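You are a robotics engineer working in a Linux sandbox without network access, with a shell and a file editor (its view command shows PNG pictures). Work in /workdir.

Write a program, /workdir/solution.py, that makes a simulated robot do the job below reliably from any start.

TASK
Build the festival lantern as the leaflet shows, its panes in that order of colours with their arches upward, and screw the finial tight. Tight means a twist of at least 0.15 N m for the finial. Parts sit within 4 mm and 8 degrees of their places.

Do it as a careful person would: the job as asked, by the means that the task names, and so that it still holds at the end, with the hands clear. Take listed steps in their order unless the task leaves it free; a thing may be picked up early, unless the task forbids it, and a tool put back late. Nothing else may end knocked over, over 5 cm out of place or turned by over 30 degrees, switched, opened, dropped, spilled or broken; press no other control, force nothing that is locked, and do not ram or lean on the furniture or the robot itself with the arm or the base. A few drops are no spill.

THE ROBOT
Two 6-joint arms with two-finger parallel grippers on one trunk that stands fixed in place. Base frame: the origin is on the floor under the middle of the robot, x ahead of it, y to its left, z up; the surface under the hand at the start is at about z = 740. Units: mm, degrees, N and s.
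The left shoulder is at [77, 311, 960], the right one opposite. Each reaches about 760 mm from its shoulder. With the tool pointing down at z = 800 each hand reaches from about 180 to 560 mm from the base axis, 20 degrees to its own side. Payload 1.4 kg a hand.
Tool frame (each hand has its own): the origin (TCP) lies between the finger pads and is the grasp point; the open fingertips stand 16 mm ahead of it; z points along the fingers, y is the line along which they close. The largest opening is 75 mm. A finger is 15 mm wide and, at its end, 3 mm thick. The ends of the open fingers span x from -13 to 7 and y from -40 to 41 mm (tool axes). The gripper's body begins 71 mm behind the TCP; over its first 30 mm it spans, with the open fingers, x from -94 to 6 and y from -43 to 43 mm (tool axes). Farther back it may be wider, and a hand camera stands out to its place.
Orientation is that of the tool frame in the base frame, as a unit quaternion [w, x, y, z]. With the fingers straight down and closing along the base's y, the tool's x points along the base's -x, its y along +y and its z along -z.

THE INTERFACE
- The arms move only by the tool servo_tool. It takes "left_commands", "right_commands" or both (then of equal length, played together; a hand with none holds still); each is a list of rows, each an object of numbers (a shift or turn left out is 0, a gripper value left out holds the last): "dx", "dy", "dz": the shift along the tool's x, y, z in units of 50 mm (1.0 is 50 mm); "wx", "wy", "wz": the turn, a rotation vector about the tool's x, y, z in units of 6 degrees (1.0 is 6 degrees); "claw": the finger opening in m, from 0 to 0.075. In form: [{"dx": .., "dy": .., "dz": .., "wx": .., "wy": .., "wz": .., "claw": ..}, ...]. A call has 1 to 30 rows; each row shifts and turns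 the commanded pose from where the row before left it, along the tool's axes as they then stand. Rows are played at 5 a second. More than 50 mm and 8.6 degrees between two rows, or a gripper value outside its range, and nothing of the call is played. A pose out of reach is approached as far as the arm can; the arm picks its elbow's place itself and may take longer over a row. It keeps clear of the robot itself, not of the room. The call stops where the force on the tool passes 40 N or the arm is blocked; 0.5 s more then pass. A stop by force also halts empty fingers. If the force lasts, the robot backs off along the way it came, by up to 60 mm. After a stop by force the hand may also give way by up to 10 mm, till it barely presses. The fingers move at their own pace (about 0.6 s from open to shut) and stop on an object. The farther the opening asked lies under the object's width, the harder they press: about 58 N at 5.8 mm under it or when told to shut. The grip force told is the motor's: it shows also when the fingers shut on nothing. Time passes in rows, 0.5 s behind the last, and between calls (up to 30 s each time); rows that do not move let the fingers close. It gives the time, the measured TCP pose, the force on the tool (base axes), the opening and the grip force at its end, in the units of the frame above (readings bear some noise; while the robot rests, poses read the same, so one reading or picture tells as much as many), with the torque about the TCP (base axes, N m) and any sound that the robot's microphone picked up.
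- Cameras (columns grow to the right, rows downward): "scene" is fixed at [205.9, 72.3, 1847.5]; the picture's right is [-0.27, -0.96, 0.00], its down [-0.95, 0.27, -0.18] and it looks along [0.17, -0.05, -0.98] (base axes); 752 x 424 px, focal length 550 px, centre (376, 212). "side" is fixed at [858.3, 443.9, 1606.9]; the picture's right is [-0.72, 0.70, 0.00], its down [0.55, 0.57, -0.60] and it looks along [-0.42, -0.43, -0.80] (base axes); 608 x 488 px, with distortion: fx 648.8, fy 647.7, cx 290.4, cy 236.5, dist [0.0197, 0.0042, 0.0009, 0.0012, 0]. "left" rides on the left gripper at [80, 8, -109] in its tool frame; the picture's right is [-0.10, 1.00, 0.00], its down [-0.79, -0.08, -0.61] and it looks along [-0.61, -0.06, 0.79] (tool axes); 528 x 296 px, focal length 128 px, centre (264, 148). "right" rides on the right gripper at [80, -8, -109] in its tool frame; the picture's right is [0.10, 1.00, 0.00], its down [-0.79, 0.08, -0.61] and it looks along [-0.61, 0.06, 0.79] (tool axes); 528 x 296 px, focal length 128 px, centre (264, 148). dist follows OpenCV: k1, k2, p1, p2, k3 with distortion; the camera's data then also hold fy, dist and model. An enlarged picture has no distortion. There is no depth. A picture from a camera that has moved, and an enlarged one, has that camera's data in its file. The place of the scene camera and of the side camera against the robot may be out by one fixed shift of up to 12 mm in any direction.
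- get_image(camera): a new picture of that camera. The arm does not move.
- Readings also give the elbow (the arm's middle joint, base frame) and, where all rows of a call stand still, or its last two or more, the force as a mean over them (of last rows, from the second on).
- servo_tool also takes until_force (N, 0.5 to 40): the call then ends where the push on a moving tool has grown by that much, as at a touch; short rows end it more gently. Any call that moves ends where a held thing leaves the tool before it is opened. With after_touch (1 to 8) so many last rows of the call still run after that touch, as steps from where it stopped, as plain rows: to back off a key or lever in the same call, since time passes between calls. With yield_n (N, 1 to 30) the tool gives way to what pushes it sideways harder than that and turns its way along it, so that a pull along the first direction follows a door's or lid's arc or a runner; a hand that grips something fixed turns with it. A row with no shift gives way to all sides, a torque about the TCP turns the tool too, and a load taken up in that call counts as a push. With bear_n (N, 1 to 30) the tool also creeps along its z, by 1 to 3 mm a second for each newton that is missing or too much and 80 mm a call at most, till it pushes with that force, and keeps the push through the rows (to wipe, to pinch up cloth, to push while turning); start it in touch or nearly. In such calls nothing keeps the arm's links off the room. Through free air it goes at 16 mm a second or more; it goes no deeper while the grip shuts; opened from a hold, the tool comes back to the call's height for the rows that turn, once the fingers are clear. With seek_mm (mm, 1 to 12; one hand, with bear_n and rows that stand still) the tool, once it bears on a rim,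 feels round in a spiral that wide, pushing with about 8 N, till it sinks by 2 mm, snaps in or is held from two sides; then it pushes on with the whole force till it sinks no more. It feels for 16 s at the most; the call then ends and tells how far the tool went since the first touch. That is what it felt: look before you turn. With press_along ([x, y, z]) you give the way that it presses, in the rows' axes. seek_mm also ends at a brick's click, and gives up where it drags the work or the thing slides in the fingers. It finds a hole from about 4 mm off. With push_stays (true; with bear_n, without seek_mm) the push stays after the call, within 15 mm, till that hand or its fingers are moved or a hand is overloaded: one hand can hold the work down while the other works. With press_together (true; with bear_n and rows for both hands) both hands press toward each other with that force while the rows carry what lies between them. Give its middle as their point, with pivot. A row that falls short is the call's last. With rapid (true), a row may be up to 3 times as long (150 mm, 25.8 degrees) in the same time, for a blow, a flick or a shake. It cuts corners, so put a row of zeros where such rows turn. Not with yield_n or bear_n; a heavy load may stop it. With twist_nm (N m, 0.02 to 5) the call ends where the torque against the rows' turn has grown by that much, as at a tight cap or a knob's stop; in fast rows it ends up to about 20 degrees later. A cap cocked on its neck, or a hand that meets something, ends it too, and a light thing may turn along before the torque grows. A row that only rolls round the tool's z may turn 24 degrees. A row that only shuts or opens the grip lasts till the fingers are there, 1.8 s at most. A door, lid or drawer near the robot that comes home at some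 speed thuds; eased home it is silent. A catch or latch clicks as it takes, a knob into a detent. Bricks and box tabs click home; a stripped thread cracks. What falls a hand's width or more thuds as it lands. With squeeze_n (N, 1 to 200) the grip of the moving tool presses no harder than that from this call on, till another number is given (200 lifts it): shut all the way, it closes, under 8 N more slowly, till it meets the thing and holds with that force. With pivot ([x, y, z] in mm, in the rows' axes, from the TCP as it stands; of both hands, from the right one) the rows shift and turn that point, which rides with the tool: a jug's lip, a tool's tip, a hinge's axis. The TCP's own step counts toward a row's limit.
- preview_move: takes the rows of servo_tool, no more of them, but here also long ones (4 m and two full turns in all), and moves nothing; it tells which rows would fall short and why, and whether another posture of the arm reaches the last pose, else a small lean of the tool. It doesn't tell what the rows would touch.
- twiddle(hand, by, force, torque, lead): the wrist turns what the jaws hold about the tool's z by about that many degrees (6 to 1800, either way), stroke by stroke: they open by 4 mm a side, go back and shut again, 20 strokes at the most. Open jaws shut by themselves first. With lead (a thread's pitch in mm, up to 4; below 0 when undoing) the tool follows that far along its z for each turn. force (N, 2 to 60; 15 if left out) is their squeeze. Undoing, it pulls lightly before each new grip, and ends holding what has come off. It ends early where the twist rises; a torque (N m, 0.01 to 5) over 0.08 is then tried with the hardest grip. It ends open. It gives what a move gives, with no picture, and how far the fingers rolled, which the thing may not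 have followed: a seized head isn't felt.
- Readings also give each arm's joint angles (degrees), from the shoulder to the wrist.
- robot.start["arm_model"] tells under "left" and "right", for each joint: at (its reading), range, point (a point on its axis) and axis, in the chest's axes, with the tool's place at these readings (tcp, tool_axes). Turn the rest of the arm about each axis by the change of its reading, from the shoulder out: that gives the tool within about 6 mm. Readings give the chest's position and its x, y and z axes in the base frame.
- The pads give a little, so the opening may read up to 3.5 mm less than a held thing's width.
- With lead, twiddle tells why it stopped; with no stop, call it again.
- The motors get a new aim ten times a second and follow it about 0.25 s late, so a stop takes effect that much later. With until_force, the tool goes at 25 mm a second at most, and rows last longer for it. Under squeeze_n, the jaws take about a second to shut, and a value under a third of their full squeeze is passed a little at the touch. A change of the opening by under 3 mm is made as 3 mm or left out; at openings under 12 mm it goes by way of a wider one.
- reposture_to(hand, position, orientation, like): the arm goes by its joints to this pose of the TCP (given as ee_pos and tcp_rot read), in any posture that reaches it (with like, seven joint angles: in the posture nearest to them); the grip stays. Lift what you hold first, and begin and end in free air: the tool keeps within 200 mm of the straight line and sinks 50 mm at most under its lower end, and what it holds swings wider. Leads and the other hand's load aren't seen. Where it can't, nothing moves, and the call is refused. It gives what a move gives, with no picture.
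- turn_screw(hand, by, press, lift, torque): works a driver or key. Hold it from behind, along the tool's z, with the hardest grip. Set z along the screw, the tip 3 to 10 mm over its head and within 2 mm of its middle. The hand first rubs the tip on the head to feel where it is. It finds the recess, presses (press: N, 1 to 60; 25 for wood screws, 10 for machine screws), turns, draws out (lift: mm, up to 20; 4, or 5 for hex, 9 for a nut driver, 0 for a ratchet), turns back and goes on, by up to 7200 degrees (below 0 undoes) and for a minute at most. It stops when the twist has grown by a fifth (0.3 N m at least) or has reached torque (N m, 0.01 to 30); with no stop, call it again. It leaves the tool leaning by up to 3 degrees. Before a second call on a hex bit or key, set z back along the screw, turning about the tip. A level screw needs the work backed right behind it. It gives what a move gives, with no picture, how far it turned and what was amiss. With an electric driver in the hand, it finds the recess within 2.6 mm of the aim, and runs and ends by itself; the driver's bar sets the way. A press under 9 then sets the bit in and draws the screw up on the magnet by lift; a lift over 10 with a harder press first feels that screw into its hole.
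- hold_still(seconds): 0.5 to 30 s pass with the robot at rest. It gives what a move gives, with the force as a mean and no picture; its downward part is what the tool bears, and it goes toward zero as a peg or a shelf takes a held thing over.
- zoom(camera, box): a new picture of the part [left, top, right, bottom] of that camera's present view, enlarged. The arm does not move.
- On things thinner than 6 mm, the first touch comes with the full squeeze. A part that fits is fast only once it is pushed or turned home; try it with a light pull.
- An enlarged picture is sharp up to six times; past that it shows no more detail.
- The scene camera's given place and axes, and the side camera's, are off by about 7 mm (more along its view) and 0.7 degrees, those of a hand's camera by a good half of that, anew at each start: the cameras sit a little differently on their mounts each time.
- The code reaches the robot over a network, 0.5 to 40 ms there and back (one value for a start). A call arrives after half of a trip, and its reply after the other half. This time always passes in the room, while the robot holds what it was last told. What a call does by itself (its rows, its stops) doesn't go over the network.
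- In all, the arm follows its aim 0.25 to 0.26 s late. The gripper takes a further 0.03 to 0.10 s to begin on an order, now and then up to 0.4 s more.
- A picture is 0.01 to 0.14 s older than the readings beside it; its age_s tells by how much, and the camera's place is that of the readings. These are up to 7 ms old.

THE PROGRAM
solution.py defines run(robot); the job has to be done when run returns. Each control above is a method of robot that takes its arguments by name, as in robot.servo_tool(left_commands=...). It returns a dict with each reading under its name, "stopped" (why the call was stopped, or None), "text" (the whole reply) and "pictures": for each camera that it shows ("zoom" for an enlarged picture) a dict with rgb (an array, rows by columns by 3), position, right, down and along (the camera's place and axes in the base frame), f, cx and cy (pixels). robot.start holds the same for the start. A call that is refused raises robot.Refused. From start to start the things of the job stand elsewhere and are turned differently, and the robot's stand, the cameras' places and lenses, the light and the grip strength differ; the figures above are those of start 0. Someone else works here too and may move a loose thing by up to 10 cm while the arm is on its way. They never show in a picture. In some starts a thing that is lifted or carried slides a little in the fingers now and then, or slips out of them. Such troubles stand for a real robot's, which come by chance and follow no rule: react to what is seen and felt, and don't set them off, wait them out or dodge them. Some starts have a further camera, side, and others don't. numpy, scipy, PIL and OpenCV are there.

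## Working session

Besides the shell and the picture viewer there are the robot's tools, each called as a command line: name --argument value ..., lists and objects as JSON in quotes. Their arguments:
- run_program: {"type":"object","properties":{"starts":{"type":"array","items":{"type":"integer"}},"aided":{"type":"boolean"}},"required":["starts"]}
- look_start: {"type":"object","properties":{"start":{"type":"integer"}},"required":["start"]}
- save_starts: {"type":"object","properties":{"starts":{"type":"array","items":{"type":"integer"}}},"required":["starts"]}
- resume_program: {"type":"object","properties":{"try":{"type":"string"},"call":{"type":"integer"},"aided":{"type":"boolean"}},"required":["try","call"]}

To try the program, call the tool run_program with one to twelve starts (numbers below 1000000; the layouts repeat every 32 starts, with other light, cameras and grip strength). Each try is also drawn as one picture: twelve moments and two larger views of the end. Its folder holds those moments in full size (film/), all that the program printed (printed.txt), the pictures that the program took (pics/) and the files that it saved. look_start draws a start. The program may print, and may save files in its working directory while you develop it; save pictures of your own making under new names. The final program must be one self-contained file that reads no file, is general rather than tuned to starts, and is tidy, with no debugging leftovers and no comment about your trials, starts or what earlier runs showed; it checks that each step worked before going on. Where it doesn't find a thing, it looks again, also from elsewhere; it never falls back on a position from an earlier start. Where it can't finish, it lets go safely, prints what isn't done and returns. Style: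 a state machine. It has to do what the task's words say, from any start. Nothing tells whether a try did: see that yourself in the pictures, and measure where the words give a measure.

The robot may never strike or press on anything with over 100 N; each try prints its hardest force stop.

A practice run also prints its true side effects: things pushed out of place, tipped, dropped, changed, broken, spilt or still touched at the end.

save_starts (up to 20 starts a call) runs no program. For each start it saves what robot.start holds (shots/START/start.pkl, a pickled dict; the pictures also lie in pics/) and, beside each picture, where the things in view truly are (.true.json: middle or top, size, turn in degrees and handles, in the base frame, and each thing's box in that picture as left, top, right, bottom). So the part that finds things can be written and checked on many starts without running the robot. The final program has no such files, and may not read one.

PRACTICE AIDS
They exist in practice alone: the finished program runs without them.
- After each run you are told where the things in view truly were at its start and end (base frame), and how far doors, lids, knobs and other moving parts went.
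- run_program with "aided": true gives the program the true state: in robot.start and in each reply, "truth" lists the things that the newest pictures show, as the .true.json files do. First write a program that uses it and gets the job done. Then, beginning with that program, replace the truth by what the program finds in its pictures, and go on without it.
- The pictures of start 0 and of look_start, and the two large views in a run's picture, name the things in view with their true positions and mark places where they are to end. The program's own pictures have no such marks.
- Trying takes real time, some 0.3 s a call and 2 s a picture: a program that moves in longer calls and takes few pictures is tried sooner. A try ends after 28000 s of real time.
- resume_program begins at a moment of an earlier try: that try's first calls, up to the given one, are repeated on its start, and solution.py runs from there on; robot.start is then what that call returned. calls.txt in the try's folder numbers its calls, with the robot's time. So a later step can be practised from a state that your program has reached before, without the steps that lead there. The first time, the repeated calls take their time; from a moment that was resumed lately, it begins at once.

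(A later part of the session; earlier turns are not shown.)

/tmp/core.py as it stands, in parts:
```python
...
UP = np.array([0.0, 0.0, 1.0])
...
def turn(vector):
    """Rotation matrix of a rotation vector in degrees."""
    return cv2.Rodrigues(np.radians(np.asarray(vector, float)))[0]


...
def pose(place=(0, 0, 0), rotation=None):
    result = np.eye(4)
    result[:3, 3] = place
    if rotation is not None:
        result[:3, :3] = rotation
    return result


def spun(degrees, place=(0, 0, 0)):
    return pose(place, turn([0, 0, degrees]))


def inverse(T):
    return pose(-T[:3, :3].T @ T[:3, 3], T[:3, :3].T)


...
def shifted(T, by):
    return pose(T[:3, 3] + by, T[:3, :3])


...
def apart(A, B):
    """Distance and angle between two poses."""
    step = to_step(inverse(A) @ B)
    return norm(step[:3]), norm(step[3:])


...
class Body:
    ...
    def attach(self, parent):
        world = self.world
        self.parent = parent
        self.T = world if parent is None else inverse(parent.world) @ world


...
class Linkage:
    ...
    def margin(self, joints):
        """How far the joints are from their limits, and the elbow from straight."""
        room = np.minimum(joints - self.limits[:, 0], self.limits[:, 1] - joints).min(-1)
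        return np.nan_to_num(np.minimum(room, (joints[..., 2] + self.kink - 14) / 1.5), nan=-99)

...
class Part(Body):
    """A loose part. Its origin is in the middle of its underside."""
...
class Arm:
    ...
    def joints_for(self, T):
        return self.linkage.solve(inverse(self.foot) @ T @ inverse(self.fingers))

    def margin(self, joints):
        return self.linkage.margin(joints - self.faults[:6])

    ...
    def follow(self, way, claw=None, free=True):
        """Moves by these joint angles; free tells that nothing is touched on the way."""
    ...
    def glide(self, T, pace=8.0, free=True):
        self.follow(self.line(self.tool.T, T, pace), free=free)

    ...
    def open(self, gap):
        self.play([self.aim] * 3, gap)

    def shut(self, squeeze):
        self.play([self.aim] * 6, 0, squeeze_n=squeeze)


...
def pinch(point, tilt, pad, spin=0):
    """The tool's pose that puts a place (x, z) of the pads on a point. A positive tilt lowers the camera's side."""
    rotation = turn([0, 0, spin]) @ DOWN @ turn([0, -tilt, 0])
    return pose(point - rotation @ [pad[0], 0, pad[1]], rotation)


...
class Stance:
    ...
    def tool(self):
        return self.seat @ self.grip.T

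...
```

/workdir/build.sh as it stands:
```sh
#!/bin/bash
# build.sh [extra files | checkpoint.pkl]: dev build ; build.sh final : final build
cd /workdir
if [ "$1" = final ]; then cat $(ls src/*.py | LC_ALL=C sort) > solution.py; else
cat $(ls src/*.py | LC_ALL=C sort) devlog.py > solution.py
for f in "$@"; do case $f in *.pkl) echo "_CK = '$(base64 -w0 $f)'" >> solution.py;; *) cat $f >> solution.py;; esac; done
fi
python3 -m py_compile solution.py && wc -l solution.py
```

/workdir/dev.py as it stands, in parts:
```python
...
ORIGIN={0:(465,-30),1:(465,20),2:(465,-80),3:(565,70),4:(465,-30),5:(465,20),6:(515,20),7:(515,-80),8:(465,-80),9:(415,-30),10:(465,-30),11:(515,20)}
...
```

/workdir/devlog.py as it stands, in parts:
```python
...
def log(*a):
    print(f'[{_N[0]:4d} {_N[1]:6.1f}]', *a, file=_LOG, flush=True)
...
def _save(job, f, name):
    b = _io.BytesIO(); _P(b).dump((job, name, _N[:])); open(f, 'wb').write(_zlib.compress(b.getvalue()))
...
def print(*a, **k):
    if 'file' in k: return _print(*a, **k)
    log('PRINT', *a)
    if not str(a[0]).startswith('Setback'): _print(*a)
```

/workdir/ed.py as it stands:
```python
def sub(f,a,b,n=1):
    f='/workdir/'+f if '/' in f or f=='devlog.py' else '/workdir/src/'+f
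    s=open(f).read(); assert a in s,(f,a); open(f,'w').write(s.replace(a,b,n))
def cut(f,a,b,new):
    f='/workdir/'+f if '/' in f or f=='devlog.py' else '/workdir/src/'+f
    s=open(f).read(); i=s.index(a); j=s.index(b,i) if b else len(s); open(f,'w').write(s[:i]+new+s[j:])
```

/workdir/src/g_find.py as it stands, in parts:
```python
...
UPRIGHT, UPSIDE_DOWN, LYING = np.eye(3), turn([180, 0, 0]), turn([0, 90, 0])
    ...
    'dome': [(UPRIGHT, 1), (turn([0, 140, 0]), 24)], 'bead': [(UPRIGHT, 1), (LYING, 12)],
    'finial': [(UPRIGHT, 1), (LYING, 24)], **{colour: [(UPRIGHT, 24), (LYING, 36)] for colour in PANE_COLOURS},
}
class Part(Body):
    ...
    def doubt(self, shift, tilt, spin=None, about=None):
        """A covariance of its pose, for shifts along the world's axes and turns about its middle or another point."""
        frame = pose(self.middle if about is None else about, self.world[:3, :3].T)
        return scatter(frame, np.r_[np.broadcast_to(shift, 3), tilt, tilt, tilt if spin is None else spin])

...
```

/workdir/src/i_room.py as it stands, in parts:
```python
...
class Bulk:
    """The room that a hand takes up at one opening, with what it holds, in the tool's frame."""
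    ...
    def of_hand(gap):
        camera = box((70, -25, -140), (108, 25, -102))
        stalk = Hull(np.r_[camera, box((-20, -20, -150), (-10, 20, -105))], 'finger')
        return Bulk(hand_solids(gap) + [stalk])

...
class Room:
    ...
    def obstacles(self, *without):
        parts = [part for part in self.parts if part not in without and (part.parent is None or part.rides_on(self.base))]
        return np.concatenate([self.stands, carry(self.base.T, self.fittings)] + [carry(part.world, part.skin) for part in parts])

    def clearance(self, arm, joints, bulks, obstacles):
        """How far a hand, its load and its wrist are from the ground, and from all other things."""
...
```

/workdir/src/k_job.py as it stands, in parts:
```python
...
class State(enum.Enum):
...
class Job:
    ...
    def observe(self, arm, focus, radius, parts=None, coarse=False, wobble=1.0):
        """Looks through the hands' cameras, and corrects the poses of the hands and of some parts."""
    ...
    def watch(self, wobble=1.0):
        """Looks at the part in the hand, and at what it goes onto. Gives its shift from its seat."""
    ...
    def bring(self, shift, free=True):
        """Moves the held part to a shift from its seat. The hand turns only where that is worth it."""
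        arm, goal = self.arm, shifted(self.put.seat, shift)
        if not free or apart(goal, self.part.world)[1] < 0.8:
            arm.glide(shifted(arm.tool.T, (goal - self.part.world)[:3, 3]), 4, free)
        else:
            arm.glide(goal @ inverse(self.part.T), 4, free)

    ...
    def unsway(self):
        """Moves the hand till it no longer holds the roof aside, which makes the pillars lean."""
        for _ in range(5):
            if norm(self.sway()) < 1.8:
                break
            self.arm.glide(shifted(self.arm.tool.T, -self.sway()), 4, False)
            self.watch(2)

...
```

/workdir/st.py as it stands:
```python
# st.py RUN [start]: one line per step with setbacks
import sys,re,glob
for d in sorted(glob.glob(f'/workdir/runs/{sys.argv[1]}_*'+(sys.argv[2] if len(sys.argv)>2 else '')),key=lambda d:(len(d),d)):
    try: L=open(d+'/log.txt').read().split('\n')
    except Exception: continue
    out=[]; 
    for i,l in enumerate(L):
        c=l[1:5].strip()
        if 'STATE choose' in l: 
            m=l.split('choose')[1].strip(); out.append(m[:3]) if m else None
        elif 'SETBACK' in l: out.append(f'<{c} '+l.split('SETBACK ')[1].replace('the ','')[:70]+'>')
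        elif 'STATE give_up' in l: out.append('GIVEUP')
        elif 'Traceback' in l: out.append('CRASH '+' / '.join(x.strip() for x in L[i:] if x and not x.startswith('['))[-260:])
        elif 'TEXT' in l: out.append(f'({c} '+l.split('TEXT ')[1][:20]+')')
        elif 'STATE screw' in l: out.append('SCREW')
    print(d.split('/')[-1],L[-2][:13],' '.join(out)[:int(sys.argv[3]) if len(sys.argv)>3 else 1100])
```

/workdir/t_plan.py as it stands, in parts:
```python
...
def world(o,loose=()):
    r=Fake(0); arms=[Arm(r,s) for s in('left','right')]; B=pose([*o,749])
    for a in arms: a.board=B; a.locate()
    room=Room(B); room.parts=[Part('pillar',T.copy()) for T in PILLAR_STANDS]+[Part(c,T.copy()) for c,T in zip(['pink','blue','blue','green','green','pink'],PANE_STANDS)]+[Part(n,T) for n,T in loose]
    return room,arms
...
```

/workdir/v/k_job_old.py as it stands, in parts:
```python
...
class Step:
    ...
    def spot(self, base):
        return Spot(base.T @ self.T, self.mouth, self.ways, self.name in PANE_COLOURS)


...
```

```bash
cd /workdir && python3 st.py 030 1 900; grep -v "obs[0-9]\|  ring \[" runs/030_start1/log.txt | sed -n 18,110p | cut -c1-190
```

```text
030_start1 [1107  948.0] dom bea <978 carry right arm was stopped: stopped in row 6 (right hand): held thing> <997 fetch finial is not where it was> <1010 fetch finial is not where it was> <1023 fetch finial is not where it was> <1036 fetch finial is not where it was> <1046 fetch finial is not where it was> <1065 fetch finial is not where it was> <1078 fetch finial is not where it was> <1097 fetch finial has slid in fingers> <1107 fit finial has slid in fingers> GIVEUP
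[ 930  766.0]    play r n20 claw None  tcp [ -5.02  -0.96 239.44] err [-1.2  -1.53 -1.51] 0.56 F [1.3 0.8 0.8] M [ 0.03  0.06 -0.02] gap 23.6
[ 931  771.0]    play l n22 claw 75  tcp [-129.87  136.95  219.18] err [0.25 3.03 2.69] 0.59 F [0.7 0.5 0.6] M [ 0.   -0.01 -0.02] gap 75.2
[ 938  771.0]       bead [ -2.44   1.8  219.81] ax[-0.03  0.2 ] | est-true [-0.48 -0.2  -0.04] tilt 0 moved [ 0.02  0.02  0.04 -0.01 -0.09 -0.  ] sup 15/0.77
[ 938  771.0]       dome [  1.06  -0.76 111.48] ax[-0.26 -0.06] | est-true [-0.15  0.2   0.48] tilt 0 moved [ 0.3  -0.65  0.03 -0.02 -0.01 -0.  ] sup 142/0.62
[ 938  771.0] STATE fit bead
[ 939  774.2]    play r n5 claw None  tcp [ -3.74  -2.17 225.6 ] err [-1.56 -0.63  0.23] 0.67 F [0.4 0.3 0.3] M [0.   0.02 0.02] gap 23.6
[ 942  774.2]       bead [  0.49  -0.48 205.75] ax[-0.25  0.09] | est-true [-0.57 -0.5   0.9 ] tilt 1 moved [ 0.04  0.02  0.01 -0.   -0.19 -0.  ] sup 15/0.64
[ 942  774.2]       dome [  1.14  -0.67 111.56] ax[-0.32 -0.07] | est-true [-0.11  0.27  0.56] tilt 0 moved [ 0.63 -0.05  0.05 -0.02 -0.03 -0.  ] sup 202/0.66
[ 943  776.1]    play r n4 claw None  tcp [ -3.1   -2.92 217.68] err [-1.36 -0.68 -0.24] 0.42 F [1.  0.5 0.6] M [ 0.01  0.02 -0.05] gap 23.6
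[ 946  776.1]       bead [  0.69  -0.49 197.53] ax[-0.59 -0.2 ] | est-true [-0.42 -0.54  0.68] tilt 1 moved [ 0.1   0.01  0.08  0.   -0.42 -0.  ] sup 15/0.55
[ 946  776.1]       dome [  1.18  -0.63 111.54] ax[-0.42 -0.17] | est-true [-0.16  0.24  0.54] tilt 0 moved [ 0.16  0.    0.   -0.02 -0.06  0.  ] sup 203/0.65
[ 947  778.4]    play r n6 claw None  tcp [ -2.92  -4.52 199.8 ] err [-0.92 -2.13 -0.04] 0.47 F [ 0.7 -0.3  0.3] M [-0.01 -0.01  0.01] gap 23.6
[ 950  778.4]       bead [  0.59  -0.98 179.82] ax[-2.01 -1.48] | est-true [-0.69 -0.19  0.96] tilt 1 moved [ 0.3  -0.04  0.18  0.01 -1.92  0.  ] sup 26/0.70
[ 950  778.4]       dome [  1.21  -0.82 111.57] ax[-0.53 -0.17] | est-true [-0.2   0.05  0.57] tilt 0 moved [ 0.13 -0.23  0.04 -0.04 -0.01 -0.  ] sup 210/0.56
[ 950  778.4] STATE release bead
[ 951  780.3]    play r n3 claw 41.2  tcp [ -2.83  -3.22 200.36] err [-0.63 -1.23  0.57] 0.32 F [-0.1  0.1  0.3] M [0.01 0.02 0.03] gap 40.8
[ 952  781.8]    play r n5 claw None  tcp [ -7.24  -7.41 232.21] err [1.42 0.07 0.53] 0.39 F [ 0.  -0.6  0. ] M [0.02 0.   0.01] gap 40.8
[ 952  781.8] STATE check bead
[ 955  781.8]       bead [  0.63  -1.1  180.18] ax[-0.7  -1.33] | est-true [-0.49 -1.3   1.32] tilt 0 moved [-0.01 -0.09  0.61  0.77 -0.87  0.  ] sup 52/0.78
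[ 958  781.8]       bead [  0.91  -0.92 179.58] ax[-0.52 -0.18] | est-true [-0.19 -0.97  0.73] tilt 0 moved [ 0.22 -0.1   0.01  0.01  0.01  0.  ] sup 50/0.76
[ 958  781.8] STATE choose bead
[ 958  781.8] STATE plan finial
[ 958  781.8]    take r at [-126. -376.   13.] tilt41 w25.5 c3.2 q[ 24.  29. 151.  -2. 130. -94.] | put r at [  0.  -1. 202.] tilt45 w25.5 c5.9 q[37. 20. 93. 23. 80. -9.]
[ 958  781.8] STATE fetch finial
[ 959  789.4]    play r n21 claw 41.5  tcp [-142.03 -351.31   92.2 ] err [-1.06  0.92  1.04] 0.31 F [ 1.3  1.4 -0.2] M [0.   0.   0.01] gap 40.8
[ 961  789.4]       finial [-124.08 -374.21   11.56] ax[-24.57  51.1 ] moved [ 1.13 -2.77  0.76  1.05 -3.85  0.13] sup 67/0.87
[ 963  789.4]       finial [-124.09 -373.92   12.26] ax[-24.92  50.76] moved [ 0.29 -0.12  0.11 -0.46 -0.98  0.03] sup 73/0.83
[ 964  791.6]    play r n5 claw None  tcp [-136.   -352.68   53.61] err [-0.04 -1.41  2.04] 0.19 F [-0.5  0.   0. ] M [ 0.01 -0.05  0.02] gap 40.8
[ 966  791.6]       finial [-124.2  -374.02   12.43] ax[-24.69  50.83] moved [ 0.06  0.14 -0.06  0.23 -0.25 -0.02] sup 75/0.82
[ 967  793.3]    play r n5 claw None  tcp [-132.49 -360.73   23.52] err [-0.8  -1.62  2.14] 0.30 F [-1.4  0.2  0.2] M [ 0.    0.02 -0.01] gap 40.8
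[ 969  793.3]       finial [-124.08 -373.82   12.31] ax[-24.63  50.73] moved [ 0.2  -0.19  0.09  0.01 -0.66  0.  ] sup 57/0.58
[ 970  794.4]    play r n2 claw None  tcp [-130.15 -359.41   24.58] err [-0.05 -1.32  2.22] 0.23 F [-0.4  0.1 -1.1] M [0.   0.06 0.01] gap 40.8
[ 972  794.4]       finial [-124.05 -373.75   12.37] ax[-24.77  50.59] moved [ 0.1  -0.06  0.03 -0.19 -0.35  0.01] sup 58/0.59
[ 973  797.0]    play r n6 claw 0 {'squeeze_n': 40.0} tcp [-130.35 -359.26   24.15] err [-0.24 -1.02  2.11] 0.35 F [-0.2 -0.2 -0.2] M [-0.02  0.03  0.02] gap 24.4
[ 974  797.9]    play r n2 claw None  tcp [-130.31 -359.4    26.63] err [-0.34 -1.8   1.29] 0.25 F [-0.4  0.7 -0.1] M [-0.01  0.01  0.  ] gap 24.4
[ 975  799.4]    play r n5 claw None  tcp [-130.17 -358.24   43.  ] err [-0.35 -0.71  0.56] 0.25 F [ 0.4  0.1 -1.1] M [-0.01  0.03  0.01] gap 24.4
[ 977  799.4]       finial [-123.62 -373.29   31.14] ax[-24.38  50.91] moved [-0.18  0.08  0.1  -0.    0.69  0.  ] sup 62/0.78
[ 977  799.4] STATE carry finial
[ 978  801.8]    STOPPED stopped in row 6 (right hand): the held thing left the tool; the commanded pose is now the measured one
[ 978  801.8]    play r n25 claw None  tcp [ -67.6  -293.12   60.62] err [ -55.23 -292.07 -185.76] 79.11 F [-0.1  0.3 -0.4] M [ 0.02 -0.01  0.02] gap 0.0
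[ 978  801.8] SETBACK carry the right arm was stopped: stopped in row 6 (right hand): the held thing left the tool; the commanded pose is now the measured one
[ 978  801.8] PRINT Setback: the right arm was stopped: stopped in row 6 (right hand): the held thing left the tool; the commanded pose is now the measured one
[ 978  801.8] STATE recover finial
[ 978  801.8] STATE recover finial
[ 978  801.8] STATE search finial
[ 981  807.1]    play l n20 claw None  tcp [-270.81  487.06  247.26] err [1.81 2.39 2.75] 0.62 F [-0.6 -0.3  1.2] M [-0.03  0.   -0.02] gap 75.2
[ 982  813.4]    play r n28 claw None  tcp [-269.41 -507.94  250.83] err [-0.58 -0.06 -0.7 ] 0.22 F [-0.3  1.5  0.8] M [ 0.01 -0.02 -0.04] gap 0.0
[ 986  813.4] STATE plan finial
[ 986  813.4]    take r at [-105. -320.   12.] tilt30 w25.5 c1.5 q[ 26.  36. 122.  34. 117. -66.] | put r at [ -0.  -0. 202.] tilt41 w25.5 c5.8 q[39. 23. 86. 31. 89. -1.]
[ 986  813.4] STATE fetch finial
[ 987  822.4]    play r n27 claw 41.5  tcp [-107.12 -295.89   94.29] err [-0.85  0.43 -0.06] 0.52 F [ 0.4 -0.2  0.2] M [ 0.    0.01 -0.03] gap 41.2
[ 989  822.4]       finial [-106.06 -319.03   10.99] ax[ 6.37 52.28] moved [ 1.17  1.41  0.54 10.48 -3.32 -2.47] sup 61/0.79
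[ 991  822.4]       finial [-106.03 -318.99   11.66] ax[ 6.13 52.29] moved [ 0.04 -0.01  0.05 -0.24 -0.03  0.03] sup 68/0.78
[ 992  824.7]    play r n6 claw None  tcp [-105.34 -296.98   56.54] err [0.75 0.45 0.95] 0.39 F [-1.1 -0.3 -0.1] M [ 0.03 -0.05  0.01] gap 41.2
[ 994  824.7]       finial [-105.66 -318.46   11.27] ax[ 3.93 51.89] moved [ 0.58 -0.32  0.36 -2.17 -1.46  0.28] sup 61/0.67
[ 995  826.7]    play r n6 claw None  tcp [-105.89 -304.85   25.8 ] err [0.36 0.3  1.14] 0.12 F [-0.5  0.3  1.6] M [ 0.01  0.01 -0.03] gap 41.2
[ 997  826.7]       finial [-105.48 -318.59   11.35] ax[ 2.48 51.7 ] moved [ 0.12 -0.23 -0.14 -1.45 -0.65  0.2 ] sup 40/0.40
[ 997  826.7] SETBACK fetch the finial is not where it was
[ 997  826.7] PRINT Setback: the finial is not where it was
[ 997  826.7] STATE recover finial
[ 997  826.7] STATE recover finial
[ 997  826.7] STATE search finial
[ 999  826.7] STATE plan finial
[ 999  826.7]    take r at [-104. -318.   10.] tilt19 w25.5 c1.5 q[ 22.  28. 130.  26. 109. -71.] | put r at [ -0.  -0. 202.] tilt41 w25.5 c5.8 q[39. 23. 86. 31. 89. -1.]
[ 999  826.7] STATE fetch finial
[1000  832.5]    play r n11 claw 41.5  tcp [-107.75 -300.94   96.72] err [-0.24  0.47 -0.28] 0.44 F [ 0.2 -0.4 -0.3] M [0.   0.03 0.01] gap 41.2
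[1002  832.5]       finial [-105.25 -317.37    7.53] ax[ 2.65 43.73] moved [ 2.45  1.21 -0.3   8.1  -8.84 -2.41] sup 61/0.80
[1004  832.5]       finial [-105.29 -317.45    7.49] ax[ 2.59 43.76] moved [-0.02  0.03 -0.08 -0.06  0.03 -0.03] sup 69/0.81
[1005  835.2]    play r n7 claw None  tcp [-108.67 -306.22   56.39] err [-0.68 -1.01  0.78] 0.23 F [-0.1 -0.2  0.2] M [-0.04 -0.01  0.03] gap 41.2
[1007  835.2]       finial [-105.24 -317.59    6.83] ax[ 1.93 41.92] moved [ 0.42 -0.05 -0.53 -0.49 -2.83  0.15] sup 47/0.51
[1008  837.3]    play r n6 claw None  tcp [-106.76 -308.35   24.43] err [-0.99  0.28  0.68] 0.40 F [-0.6 -0.3  1. ] M [ 0.03  0.04 -0.01] gap 41.2
[1010  837.3]       finial [-105.35 -317.25    6.7 ] ax[ 1.81 41.4 ] moved [ 0.32  0.13  0.15 -0.08 -0.78  0.02] sup 39/0.40
[1010  837.3] SETBACK fetch the finial is not where it was
[1010  837.3] PRINT Setback: the finial is not where it was
[1010  837.3] STATE recover finial
[1010  837.3] STATE recover finial
[1010  837.3] STATE search finial
[1012  837.3] STATE plan finial
[1012  837.3]    take r at [-105. -317.   11.] tilt17 w25.5 c1.8 q[ 12.  12. 147.   4.  93. -76.] | put r at [ -0.  -0. 202.] tilt31 w25.5 c6.1 q[40. 33. 66. 50. 95.  9.]
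[1012  837.3] STATE fetch finial
[1013  843.5]    play r n14 claw 41.5  tcp [-114.83 -312.15  102.3 ] err [-1.37 -0.05 -0.08] 0.36 F [ 0.2  0.5 -0.7] M [-0.01  0.    0.03] gap 41.2
[1015  843.5]       finial [-104.28 -316.34   10.38] ax[-13.01  24.15] moved [ 1.24  0.03 -0.31  1.23 -4.7  -0.53] sup 50/0.71
[1017  843.5]       finial [-104.18 -316.37   10.43] ax[-14.4   24.27] moved [-0.03 -0.11  0.01 -1.47  0.04  0.28] sup 52/0.68
[1018  846.0]    play r n6 claw None  tcp [-115.38 -313.91   61.05] err [-1.3   0.52  0.72] 0.24 F [ 1.   0.7 -0.4] M [-0.03  0.07 -0.01] gap 41.2
[1020  846.0]       finial [-104.07 -316.59    9.89] ax[-14.1   21.49] moved [ 0.03  0.04 -0.6   0.83 -2.99  0.24] sup 52/0.58
[1021  848.0]    play r n6 claw None  tcp [-109.6  -314.9    28.78] err [-0.9  -0.24  0.41] 0.43 F [ 0.  -0.1  0.1] M [-0.04 -0.01  0.  ] gap 41.2
[1023  848.0]       finial [-104.11 -316.26    9.88] ax[-14.2   20.94] moved [ 0.31  0.07  0.13 -0.   -0.59  0.07] sup 39/0.41
[1023  848.0] SETBACK fetch the finial is not where it was
[1023  848.0] PRINT Setback: the finial is not where it was
[1023  848.0] STATE recover finial
[1023  848.0] STATE recover finial
[1023  848.0] STATE search finial
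[1025  848.0] STATE plan finial
```

```bash
cd /workdir && grep "obs[0-9]" runs/030_start1/log.txt | awk '{print $1,$2,$3,$4}' | sed -n 14,45p | tr '\n' ' '; python3 - <<'EOF'
import cv2,numpy as np
ims=[cv2.imread(f'/workdir/runs/030_start1/o{n}.jpg')[:,528:1056] for n in (269,271,273,276,278,279,282,284,289)]
cv2.imwrite('/tmp/t.png',np.vstack([np.hstack(ims[i:i+3]) for i in (0,3,6)]))
EOF
```

```text
[ 961 789.4] obs268 [ 963 789.4] obs269 [ 966 791.6] obs270 [ 969 793.3] obs271 [ 972 794.4] obs272 [ 977 799.4] obs273 [ 980 801.8] obs274 [ 989 822.4] obs275 [ 991 822.4] obs276 [ 994 824.7] obs277 [ 997 826.7] obs278 [ 999 826.7] obs279 [1002 832.5] obs280 r [1004 832.5] obs281 r [1007 835.2] obs282 r [1010 837.3] obs283 r [1012 837.3] obs284 r [1015 843.5] obs285 r [1017 843.5] obs286 r [1020 846.0] obs287 r [1023 848.0] obs288 r [1025 848.0] obs289 r [1031 870.9] obs290 l [1033 870.9] obs291 l [1036 873.6] obs292 l [1038 873.6] obs293 l [1041 878.4] obs294 l [1043 878.4] obs295 l [1046 881.5] obs296 l [1048 881.5] obs297 l [1057 904.0] obs298 r [1059 904.0] obs299 r 
```

View /tmp/t.png

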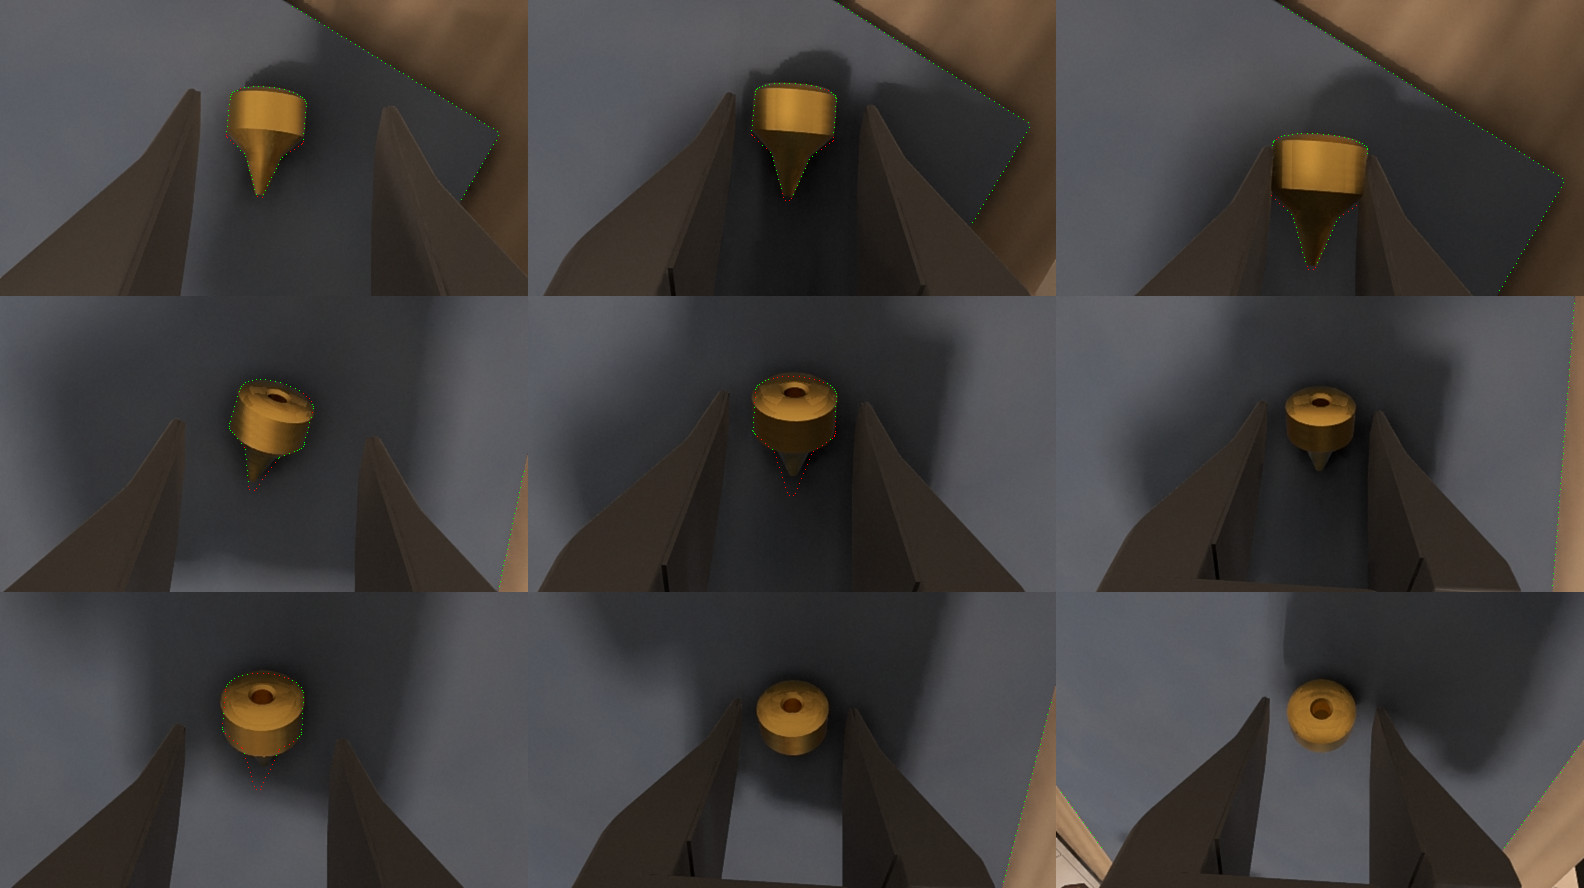

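```bash
cd /workdir && cat t_plan.py | head -40; cat dev.py | head -30
```

```text
from dev import *
class Fake:
    def __init__(s,n): s.start=pickle.load(open(f'/workdir/shots/{n}/start.pkl','rb'))
def world(o,loose=()):
    r=Fake(0); arms=[Arm(r,s) for s in('left','right')]; B=pose([*o,749])
    for a in arms: a.board=B; a.locate()
    room=Room(B); room.parts=[Part('pillar',T.copy()) for T in PILLAR_STANDS]+[Part(c,T.copy()) for c,T in zip(['pink','blue','blue','green','green','pink'],PANE_STANDS)]+[Part(n,T) for n,T in loose]
    return room,arms
def desc(s,pl):
    T=s.tool; q=s.arm.joints_for(T); q2=s.arm.joints_for(shifted(T,s.short*UP)); c=pl.room.clearance(s.arm,q2,[Bulk.of_hand(round(s.opening if not s.short else s.grip.width)),Bulk.of_hand(round(s.grip.width))],pl.obstacles)
    return f'{s.arm.side[0]} t{angle_between(T[:3,2],-UP):.0f} c{s.cost:.1f} m{s.arm.margin(q2):.0f} clr{c[0]:.1f},{c[1]:.1f}'
FIRST=int(os.environ.get("FIRST",8)); LAST=int(os.environ.get("LAST",99))
def one(a):
    o,loose=a; room,arms=world(o,loose); out=[f'== {o}']; done=[]
    for k,step in enumerate(leaflet(room,carry(arms[0].foot,arms[0].linkage.root))):
        t=time.time(); name,goal=step.name,step.spot
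        ps=sorted([p for p in room.parts if p.name==name and p not in done],key=lambda p:p.T[0,3]+.1*p.T[1,3])[:2]; p=ps[0]
        for leg in range(3 if LAST>=k>=FIRST else 0):
            opts=[]
            for p in ps:
                pl=Planner(room,arms,p); opts.append((*pl.transfer(pl.holds(Spot(p.T,12 if name in PANE_COLOURS+('pillar',) else 0)),goal),p,pl))
            cost,take,put,p,pl=min(opts,key=lambda x:x[0]); ps=[p]
            if not take: out.append(f'{name} {goal.world[:2,3]} NONE {p.T[:3,3]} {p.T[:3,2]}'); break
            arm=take.arm; rr=''
            try:
                arm.joints=arm.joints_for(shifted(take.tool,take.way[-1])); arm.load=p; p.parent=arm.tool; p.T=inverse(take.grip.T)
                rr=len(route(room,arm,arm.joints_for(shifted(put.tool,put.way[-1])),take.grip.width))
            except Setback as e: rr='NO ROUTE'
            arm.load=None; p.parent=None; p.T=put.seat; arm.joints=arm.joints_for(shifted(put.tool,put.way[-1])); w=arms[arm is arms[0]]; j=lookout(room,w,arm); rr=f'{rr} look '+('NONE' if j is None else str(carry(w.pose_at(j),w.eye.body.T[:3,3])[:2].round()))
            out.append(f'{name} {put.seat[:2,3].round()} {cost:.1f} w{take.grip.width} g{carry(take.grip.T,PADS[:3,3]).round()} | {desc(take,pl)} | {desc(put,pl)} rows {rr} {time.time()-t:.0f}s'+('' if put.spot is goal else ' REST'))
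            if put.spot is goal: break
        p.T=goal.world; done.append(p)
    return '\n'.join(out)
if __name__=='__main__':
    from multiprocessing import Pool
    S=pickle.load(open('s006.pkl','rb'))
    print('\n'.join(Pool(2).map(one,[(ORIGIN[n%32],S[n][2]) for n in map(int,sys.argv[1:])])))
import os, pickle, json, glob, sys, time
_src=''.join(open(f).read() for f in sorted(glob.glob('/workdir/src/*.py')))
open('/tmp/core.py','w').write(_src)
exec(compile(_src,'/tmp/core.py','exec'))
np.set_printoptions(precision=2, suppress=True, linewidth=200)
ORIGIN={0:(465,-30),1:(465,20),2:(465,-80),3:(565,70),4:(465,-30),5:(465,20),6:(515,20),7:(515,-80),8:(465,-80),9:(415,-30),10:(465,-30),11:(515,20)}
def origin(n): return np.array([*ORIGIN[n%32],749.])
def q2R(q): return Rotation.from_quat([q[1],q[2],q[3],q[0]]).as_matrix()
def loadpic(f):
    c=json.load(open(f[:-4]+'.json')); c['rgb']=cv2.imread(f)[:,:,::-1].copy(); return c
def cam_pose(c):
    u,_,v=np.linalg.svd(np.array([c['right'],c['down'],c['along']],float).T); return pose(c['position'],u@v)
def overlay(view,scene,scale=2,match=None,spacing=3,only=None):
    im=cv2.resize(view.rgb[:,:,::-1],None,fx=scale,fy=scale,interpolation=cv2.INTER_CUBIC)
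    eye=view.camera.world[:3,3]
    for b in only or scene:
        if not b.solids: continue
        loc,d=view.outline(b,spacing); P=carry(b.world,loc); px=view.project(P); i=np.flatnonzero(view.inside(px))
        if not len(i): continue
        al=unit(view.project(P[i]+.01*d[i]@b.world[:3,:3].T)-px[i]); n=al[:,::-1]*[1,-1]
        dep,_,_=view.cast(scene,np.r_[px[i]-.004*n,px[i]+.004*n]); ok=np.abs(dep.reshape(2,-1).min(0)-np.linalg.norm(P[i]-eye,axis=1))<1.2
        for p in px[i][ok]:
            q=np.round((p+.5)*scale-.5).astype(int); im[q[1]:q[1]+1,q[0]:q[0]+1]=(0,255,0)
    if match:
        for e in match.edges:
            if e.view is view:
                for p,w,m in zip(e.found,e.weight,e.misses()):
                    if w>.3 and abs(m)>1.5: cv2.circle(im,tuple(np.round((p+.5)*scale-.5).astype(int)),1,(0,0,255),-1)
    return im
def sheet(ims,nc,out):
```

```bash
cd /workdir && cat > t_stroke.py <<'EOF'
from t_plan import *
for o in sorted(set(ORIGIN.values())):
    room,arms=world(o); room.parts=[Part('ring',pose(106*UP)),Part('dome',pose(111*UP))]; obs=room.obstacles(); out=f'{o} '
    for arm in arms:
        out+=f' | {arm.side[0]} '
        for tilt in (20,30,40,50,60,70,80):
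            az=np.arange(-180,180,3); T=np.array([spun(a,197*UP)@pinch(8*UP,tilt,(0.8,12.5)) for a in az]); q=arm.joints_for(T); ok=arm.margin(q)>4
            for i in np.flatnonzero(ok): ok[i]=min(room.clearance(arm,q[i],[Bulk.of_hand(34)],obs))>4
            out+=f'{tilt}:[{az[ok].min()},{az[ok].max()}]{ok.sum()*3} ' if ok.any() else ''
    print(out)
print(arms[0].linkage.limits)
EOF
python3 t_stroke.py
```

```text
(415, -30)  | l 20:[-99,12]114 30:[-111,27]141 40:[-117,30]150 50:[-117,30]150 60:[-117,30]150 70:[-117,30]150 80:[-114,27]144  | r 20:[-39,114]156 30:[-42,117]162 40:[-42,117]162 50:[-39,114]156 60:[-39,114]156 70:[-36,111]150 80:[-33,108]144 
(465, -80)  | l 30:[-54,-30]27 40:[-90,3]96 50:[-102,15]120 60:[-108,21]132 70:[-111,24]138 80:[-111,27]141  | r 20:[-42,99]144 30:[-48,105]156 40:[-48,105]156 50:[-48,105]156 60:[-48,105]156 70:[-45,102]150 80:[-42,99]144 
(465, -30)  | l 30:[-87,9]99 40:[-102,24]129 50:[-108,27]138 60:[-108,30]141 70:[-111,33]147 80:[-111,30]144  | r 20:[-21,87]111 30:[-33,102]138 40:[-39,105]147 50:[-39,108]150 60:[-39,108]150 70:[-39,105]147 80:[-36,105]144 
(465, 20)  | l 20:[-81,12]96 30:[-102,30]135 40:[-105,36]144 50:[-108,39]150 60:[-108,39]150 70:[-108,39]150 80:[-105,36]144  | r 30:[-15,90]108 40:[-27,102]132 50:[-30,108]141 60:[-33,111]147 70:[-33,111]147 80:[-33,108]144 
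(515, -80)  | l 40:[-66,-15]54 50:[-87,6]96 60:[-96,15]114 70:[-102,21]126 80:[-105,27]135  | r 20:[6,45]42 30:[-33,87]123 40:[-42,93]138 50:[-45,96]144 60:[-45,99]147 70:[-45,99]147 80:[-45,96]144 
(515, 20)  | l 30:[-69,6]78 40:[-90,24]117 50:[-96,33]132 60:[-99,36]138 70:[-102,39]144 80:[-102,39]144  | r 30:[24,45]24 40:[-12,81]96 50:[-24,93]120 60:[-27,99]129 70:[-33,102]138 80:[-33,105]141 
(565, 70)  | l 30:[-39,-12]30 40:[-72,24]99 50:[-84,33]120 60:[-87,39]129 70:[-90,42]135 80:[-93,45]141  | r 50:[6,69]66 60:[-9,84]96 70:[-18,90]111 80:[-24,99]126 
[[-148.  173.]
 [ -88.  118.]
 [   2.  175.]
 [ -88.   88.]
 [   2.  178.]
 [-118.  118.]]
```

```bash
cd /workdir && cat > x4.py <<'EOF'

def _tr(tag):
    t = _TRUTH[0]; t = t['things'] if isinstance(t, dict) else t; job = _JOB[0]; a = job.arm
    d = {x['name'].split()[-1]: x for x in t}
    log('LAB', tag, *[f"{k} {np.array(d[k]['centre']) - job.O} y{d[k]['yaw']:.0f} t{d[k]['tilt']}" for k in ('finial', 'dome', 'ring') if k in d], 'seen', job.part.world[:3, 3], 'F', a.force, 'M', a.torque, 'gap', a.gap)
def _screw(self):
    arm, part, dome = self.arm, self.part, self.put.spot.parent
    _save(self, f'ck{_N[0]:04d}_screw.pkl', 'screw')
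    _tr('entry')
    for dz in (-2, -4):
        self.bring(dz * UP, False); self.watch(2); _tr(f'down {dz}')
    def hand(az, z, tilt): return pose(dome.world[:3, 3] * [1, 1, 0] + z * UP) @ spun(az) @ pinch(8 * UP, tilt, (0.8, 12.5))
    def arc(T, by, dz, free):
        c = pose(dome.world[:3, 3]); n = math.ceil(abs(by) / 6)
        way = [shifted(c @ spun(by * (k + 1) / n) @ inverse(c) @ T, dz * UP) for k in range(n)]
        q = arm.joints_for(np.array(way)); ok = np.cumprod(arm.margin(q) > 4).astype(bool)
        arm.follow(list(q[ok]), free=free); return ok.sum() * by / n
    def look():
        self.observe(arm, part.centre, 45, {part: part.doubt((0.4, 0.4, 1), 2), dome: dome.doubt((0.7, 0.7, 0.1), 0.1), dome.parent: dome.parent.doubt((0.7, 0.7, 0.1), 0.1)}, wobble=2)
    az = np.arange(-180, 180, 3); q = arm.joints_for(np.array([hand(a, 197, 50) for a in az])); az = az[arm.margin(q) > 6]; hi, lo = az.max(), az.min(); hi = min(hi, lo + 120); log('range', lo, hi)
    turned = arc(arm.tool.T, -120, -2, False); self.watch(2); _tr(f'first {turned}')
    for k in range(14):
        self.unsway()
        arm.load = None; part.attach(dome); arm.open(36); look(); _tr('open')
        z = part.world[2, 3]
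        arm.glide(hand(lo, z, 50)); arc(hand(lo, z, 50), hi - lo, 0, True); look()
        for _ in range(3):
            arm.glide(hand(hi, part.world[2, 3], 50)); look()
            if apart(arm.tool.T, hand(hi, part.world[2, 3], 50))[0] < 1.2: break
        arm.shut(20); part.attach(arm.tool); arm.load = part; self.watch(2); _tr('shut')
        turned = arc(hand(hi, part.world[2, 3], 50), lo - hi, -1, False); self.watch(2); _tr(f'turned {turned}')
    return State.END
Job.screw = _screw
EOF
cat > /tmp/e.py <<'EOF'
from ed import *
sub('src/g_find.py', "'finial': [(UPRIGHT, 1), (LYING, 24)],", "'finial': [(UPRIGHT, 1), (LYING, 24), (turn([0, 121, 0]), 24)],\n   ")
EOF
python3 /tmp/e.py && ./build.sh runs/027_start1/ck0913_choose.pkl x4.py
```

```text
2060 solution.py
```

resume_program --try "027_start1" --call 913 --aided true

```text
start 1: the program ran to its end; ended at 1120 s after 450 calls; force stops 0; side effects: lantern finial is still touched; picture: runs/031_start1/film.png
truly, at the start (base frame, mm): lantern pillar middle [365.0, 165.0, 802.0], turned -90.0 degrees; lantern pane middle [365.0, 292.0, 792.0], turned -90.0 degrees; lantern pillar middle [440.0, 165.0, 802.0], turned -90.0 degrees; lantern pane middle [440.0, 372.0, 792.0], turned -90.0 degrees; lantern pillar middle [515.0, 165.0, 802.0], turned -90.0 degrees; lantern pane middle [440.0, 292.0, 792.0], turned -90.0 degrees; lantern pillar middle [365.0, 220.0, 802.0], turned -90.0 degrees; lantern pane middle [515.0, 372.0, 792.0], turned -90.0 degrees; lantern pillar middle [440.0, 220.0, 802.0], turned -90.0 degrees; lantern pane middle [515.0, 292.0, 792.0], turned -90.0 degrees; lantern pillar middle [515.0, 220.0, 802.0], turned -90.0 degrees; lantern pane middle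 [365.0, 372.0, 792.0], turned -90.0 degrees; candle holder middle [267.0, -12.0, 757.0], turned 91.0 degrees; battery candle middle [245.0, -304.0, 770.0], turned -90.0 degrees; roof ring middle [519.0, -204.0, 755.0], turned 5.0 degrees; lantern dome middle [474.0, -363.0, 794.0], turned -86.0 degrees
truly, at the end (base frame, mm): lantern pillar middle [523.0, -13.0, 818.0], turned -113.0 degrees; lantern pane middle [365.0, 292.0, 792.0], turned -90.0 degrees; lantern pillar middle [525.0, 52.0, 818.0], turned -114.0 degrees; lantern pillar middle [468.0, 86.0, 819.0], turned -114.0 degrees; lantern pane middle [452.0, 352.0, 772.0], turned 3.0 degrees; lantern pillar middle [465.0, -45.0, 818.0], turned -134.0 degrees; lantern pane middle [495.0, -29.0, 808.0], turned -150.0 degrees; lantern pillar middle [408.0, -11.0, 818.0], turned -125.0 degrees; lantern pane middle [515.0, 292.0, 792.0], turned -90.0 degrees; lantern pillar middle [410.0, 55.0, 819.0], turned -116.0 degrees; lantern pane middle [437.0, -29.0, 808.0], turned 150.0 degrees; candle holder middle [465.0, 21.0, 773.0], turned 141.0 degrees; battery candle middle [465.0, 21.0, 799.0], turned -162.0 degrees; roof ring middle [467.0, 21.0, 861.0], turned 87.0 degrees; lantern dome middle [467.0, 22.0, 906.0], turned 4.0 degrees; finial bead middle [467.0, 23.0, 936.0], turned -46.0 degrees
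```

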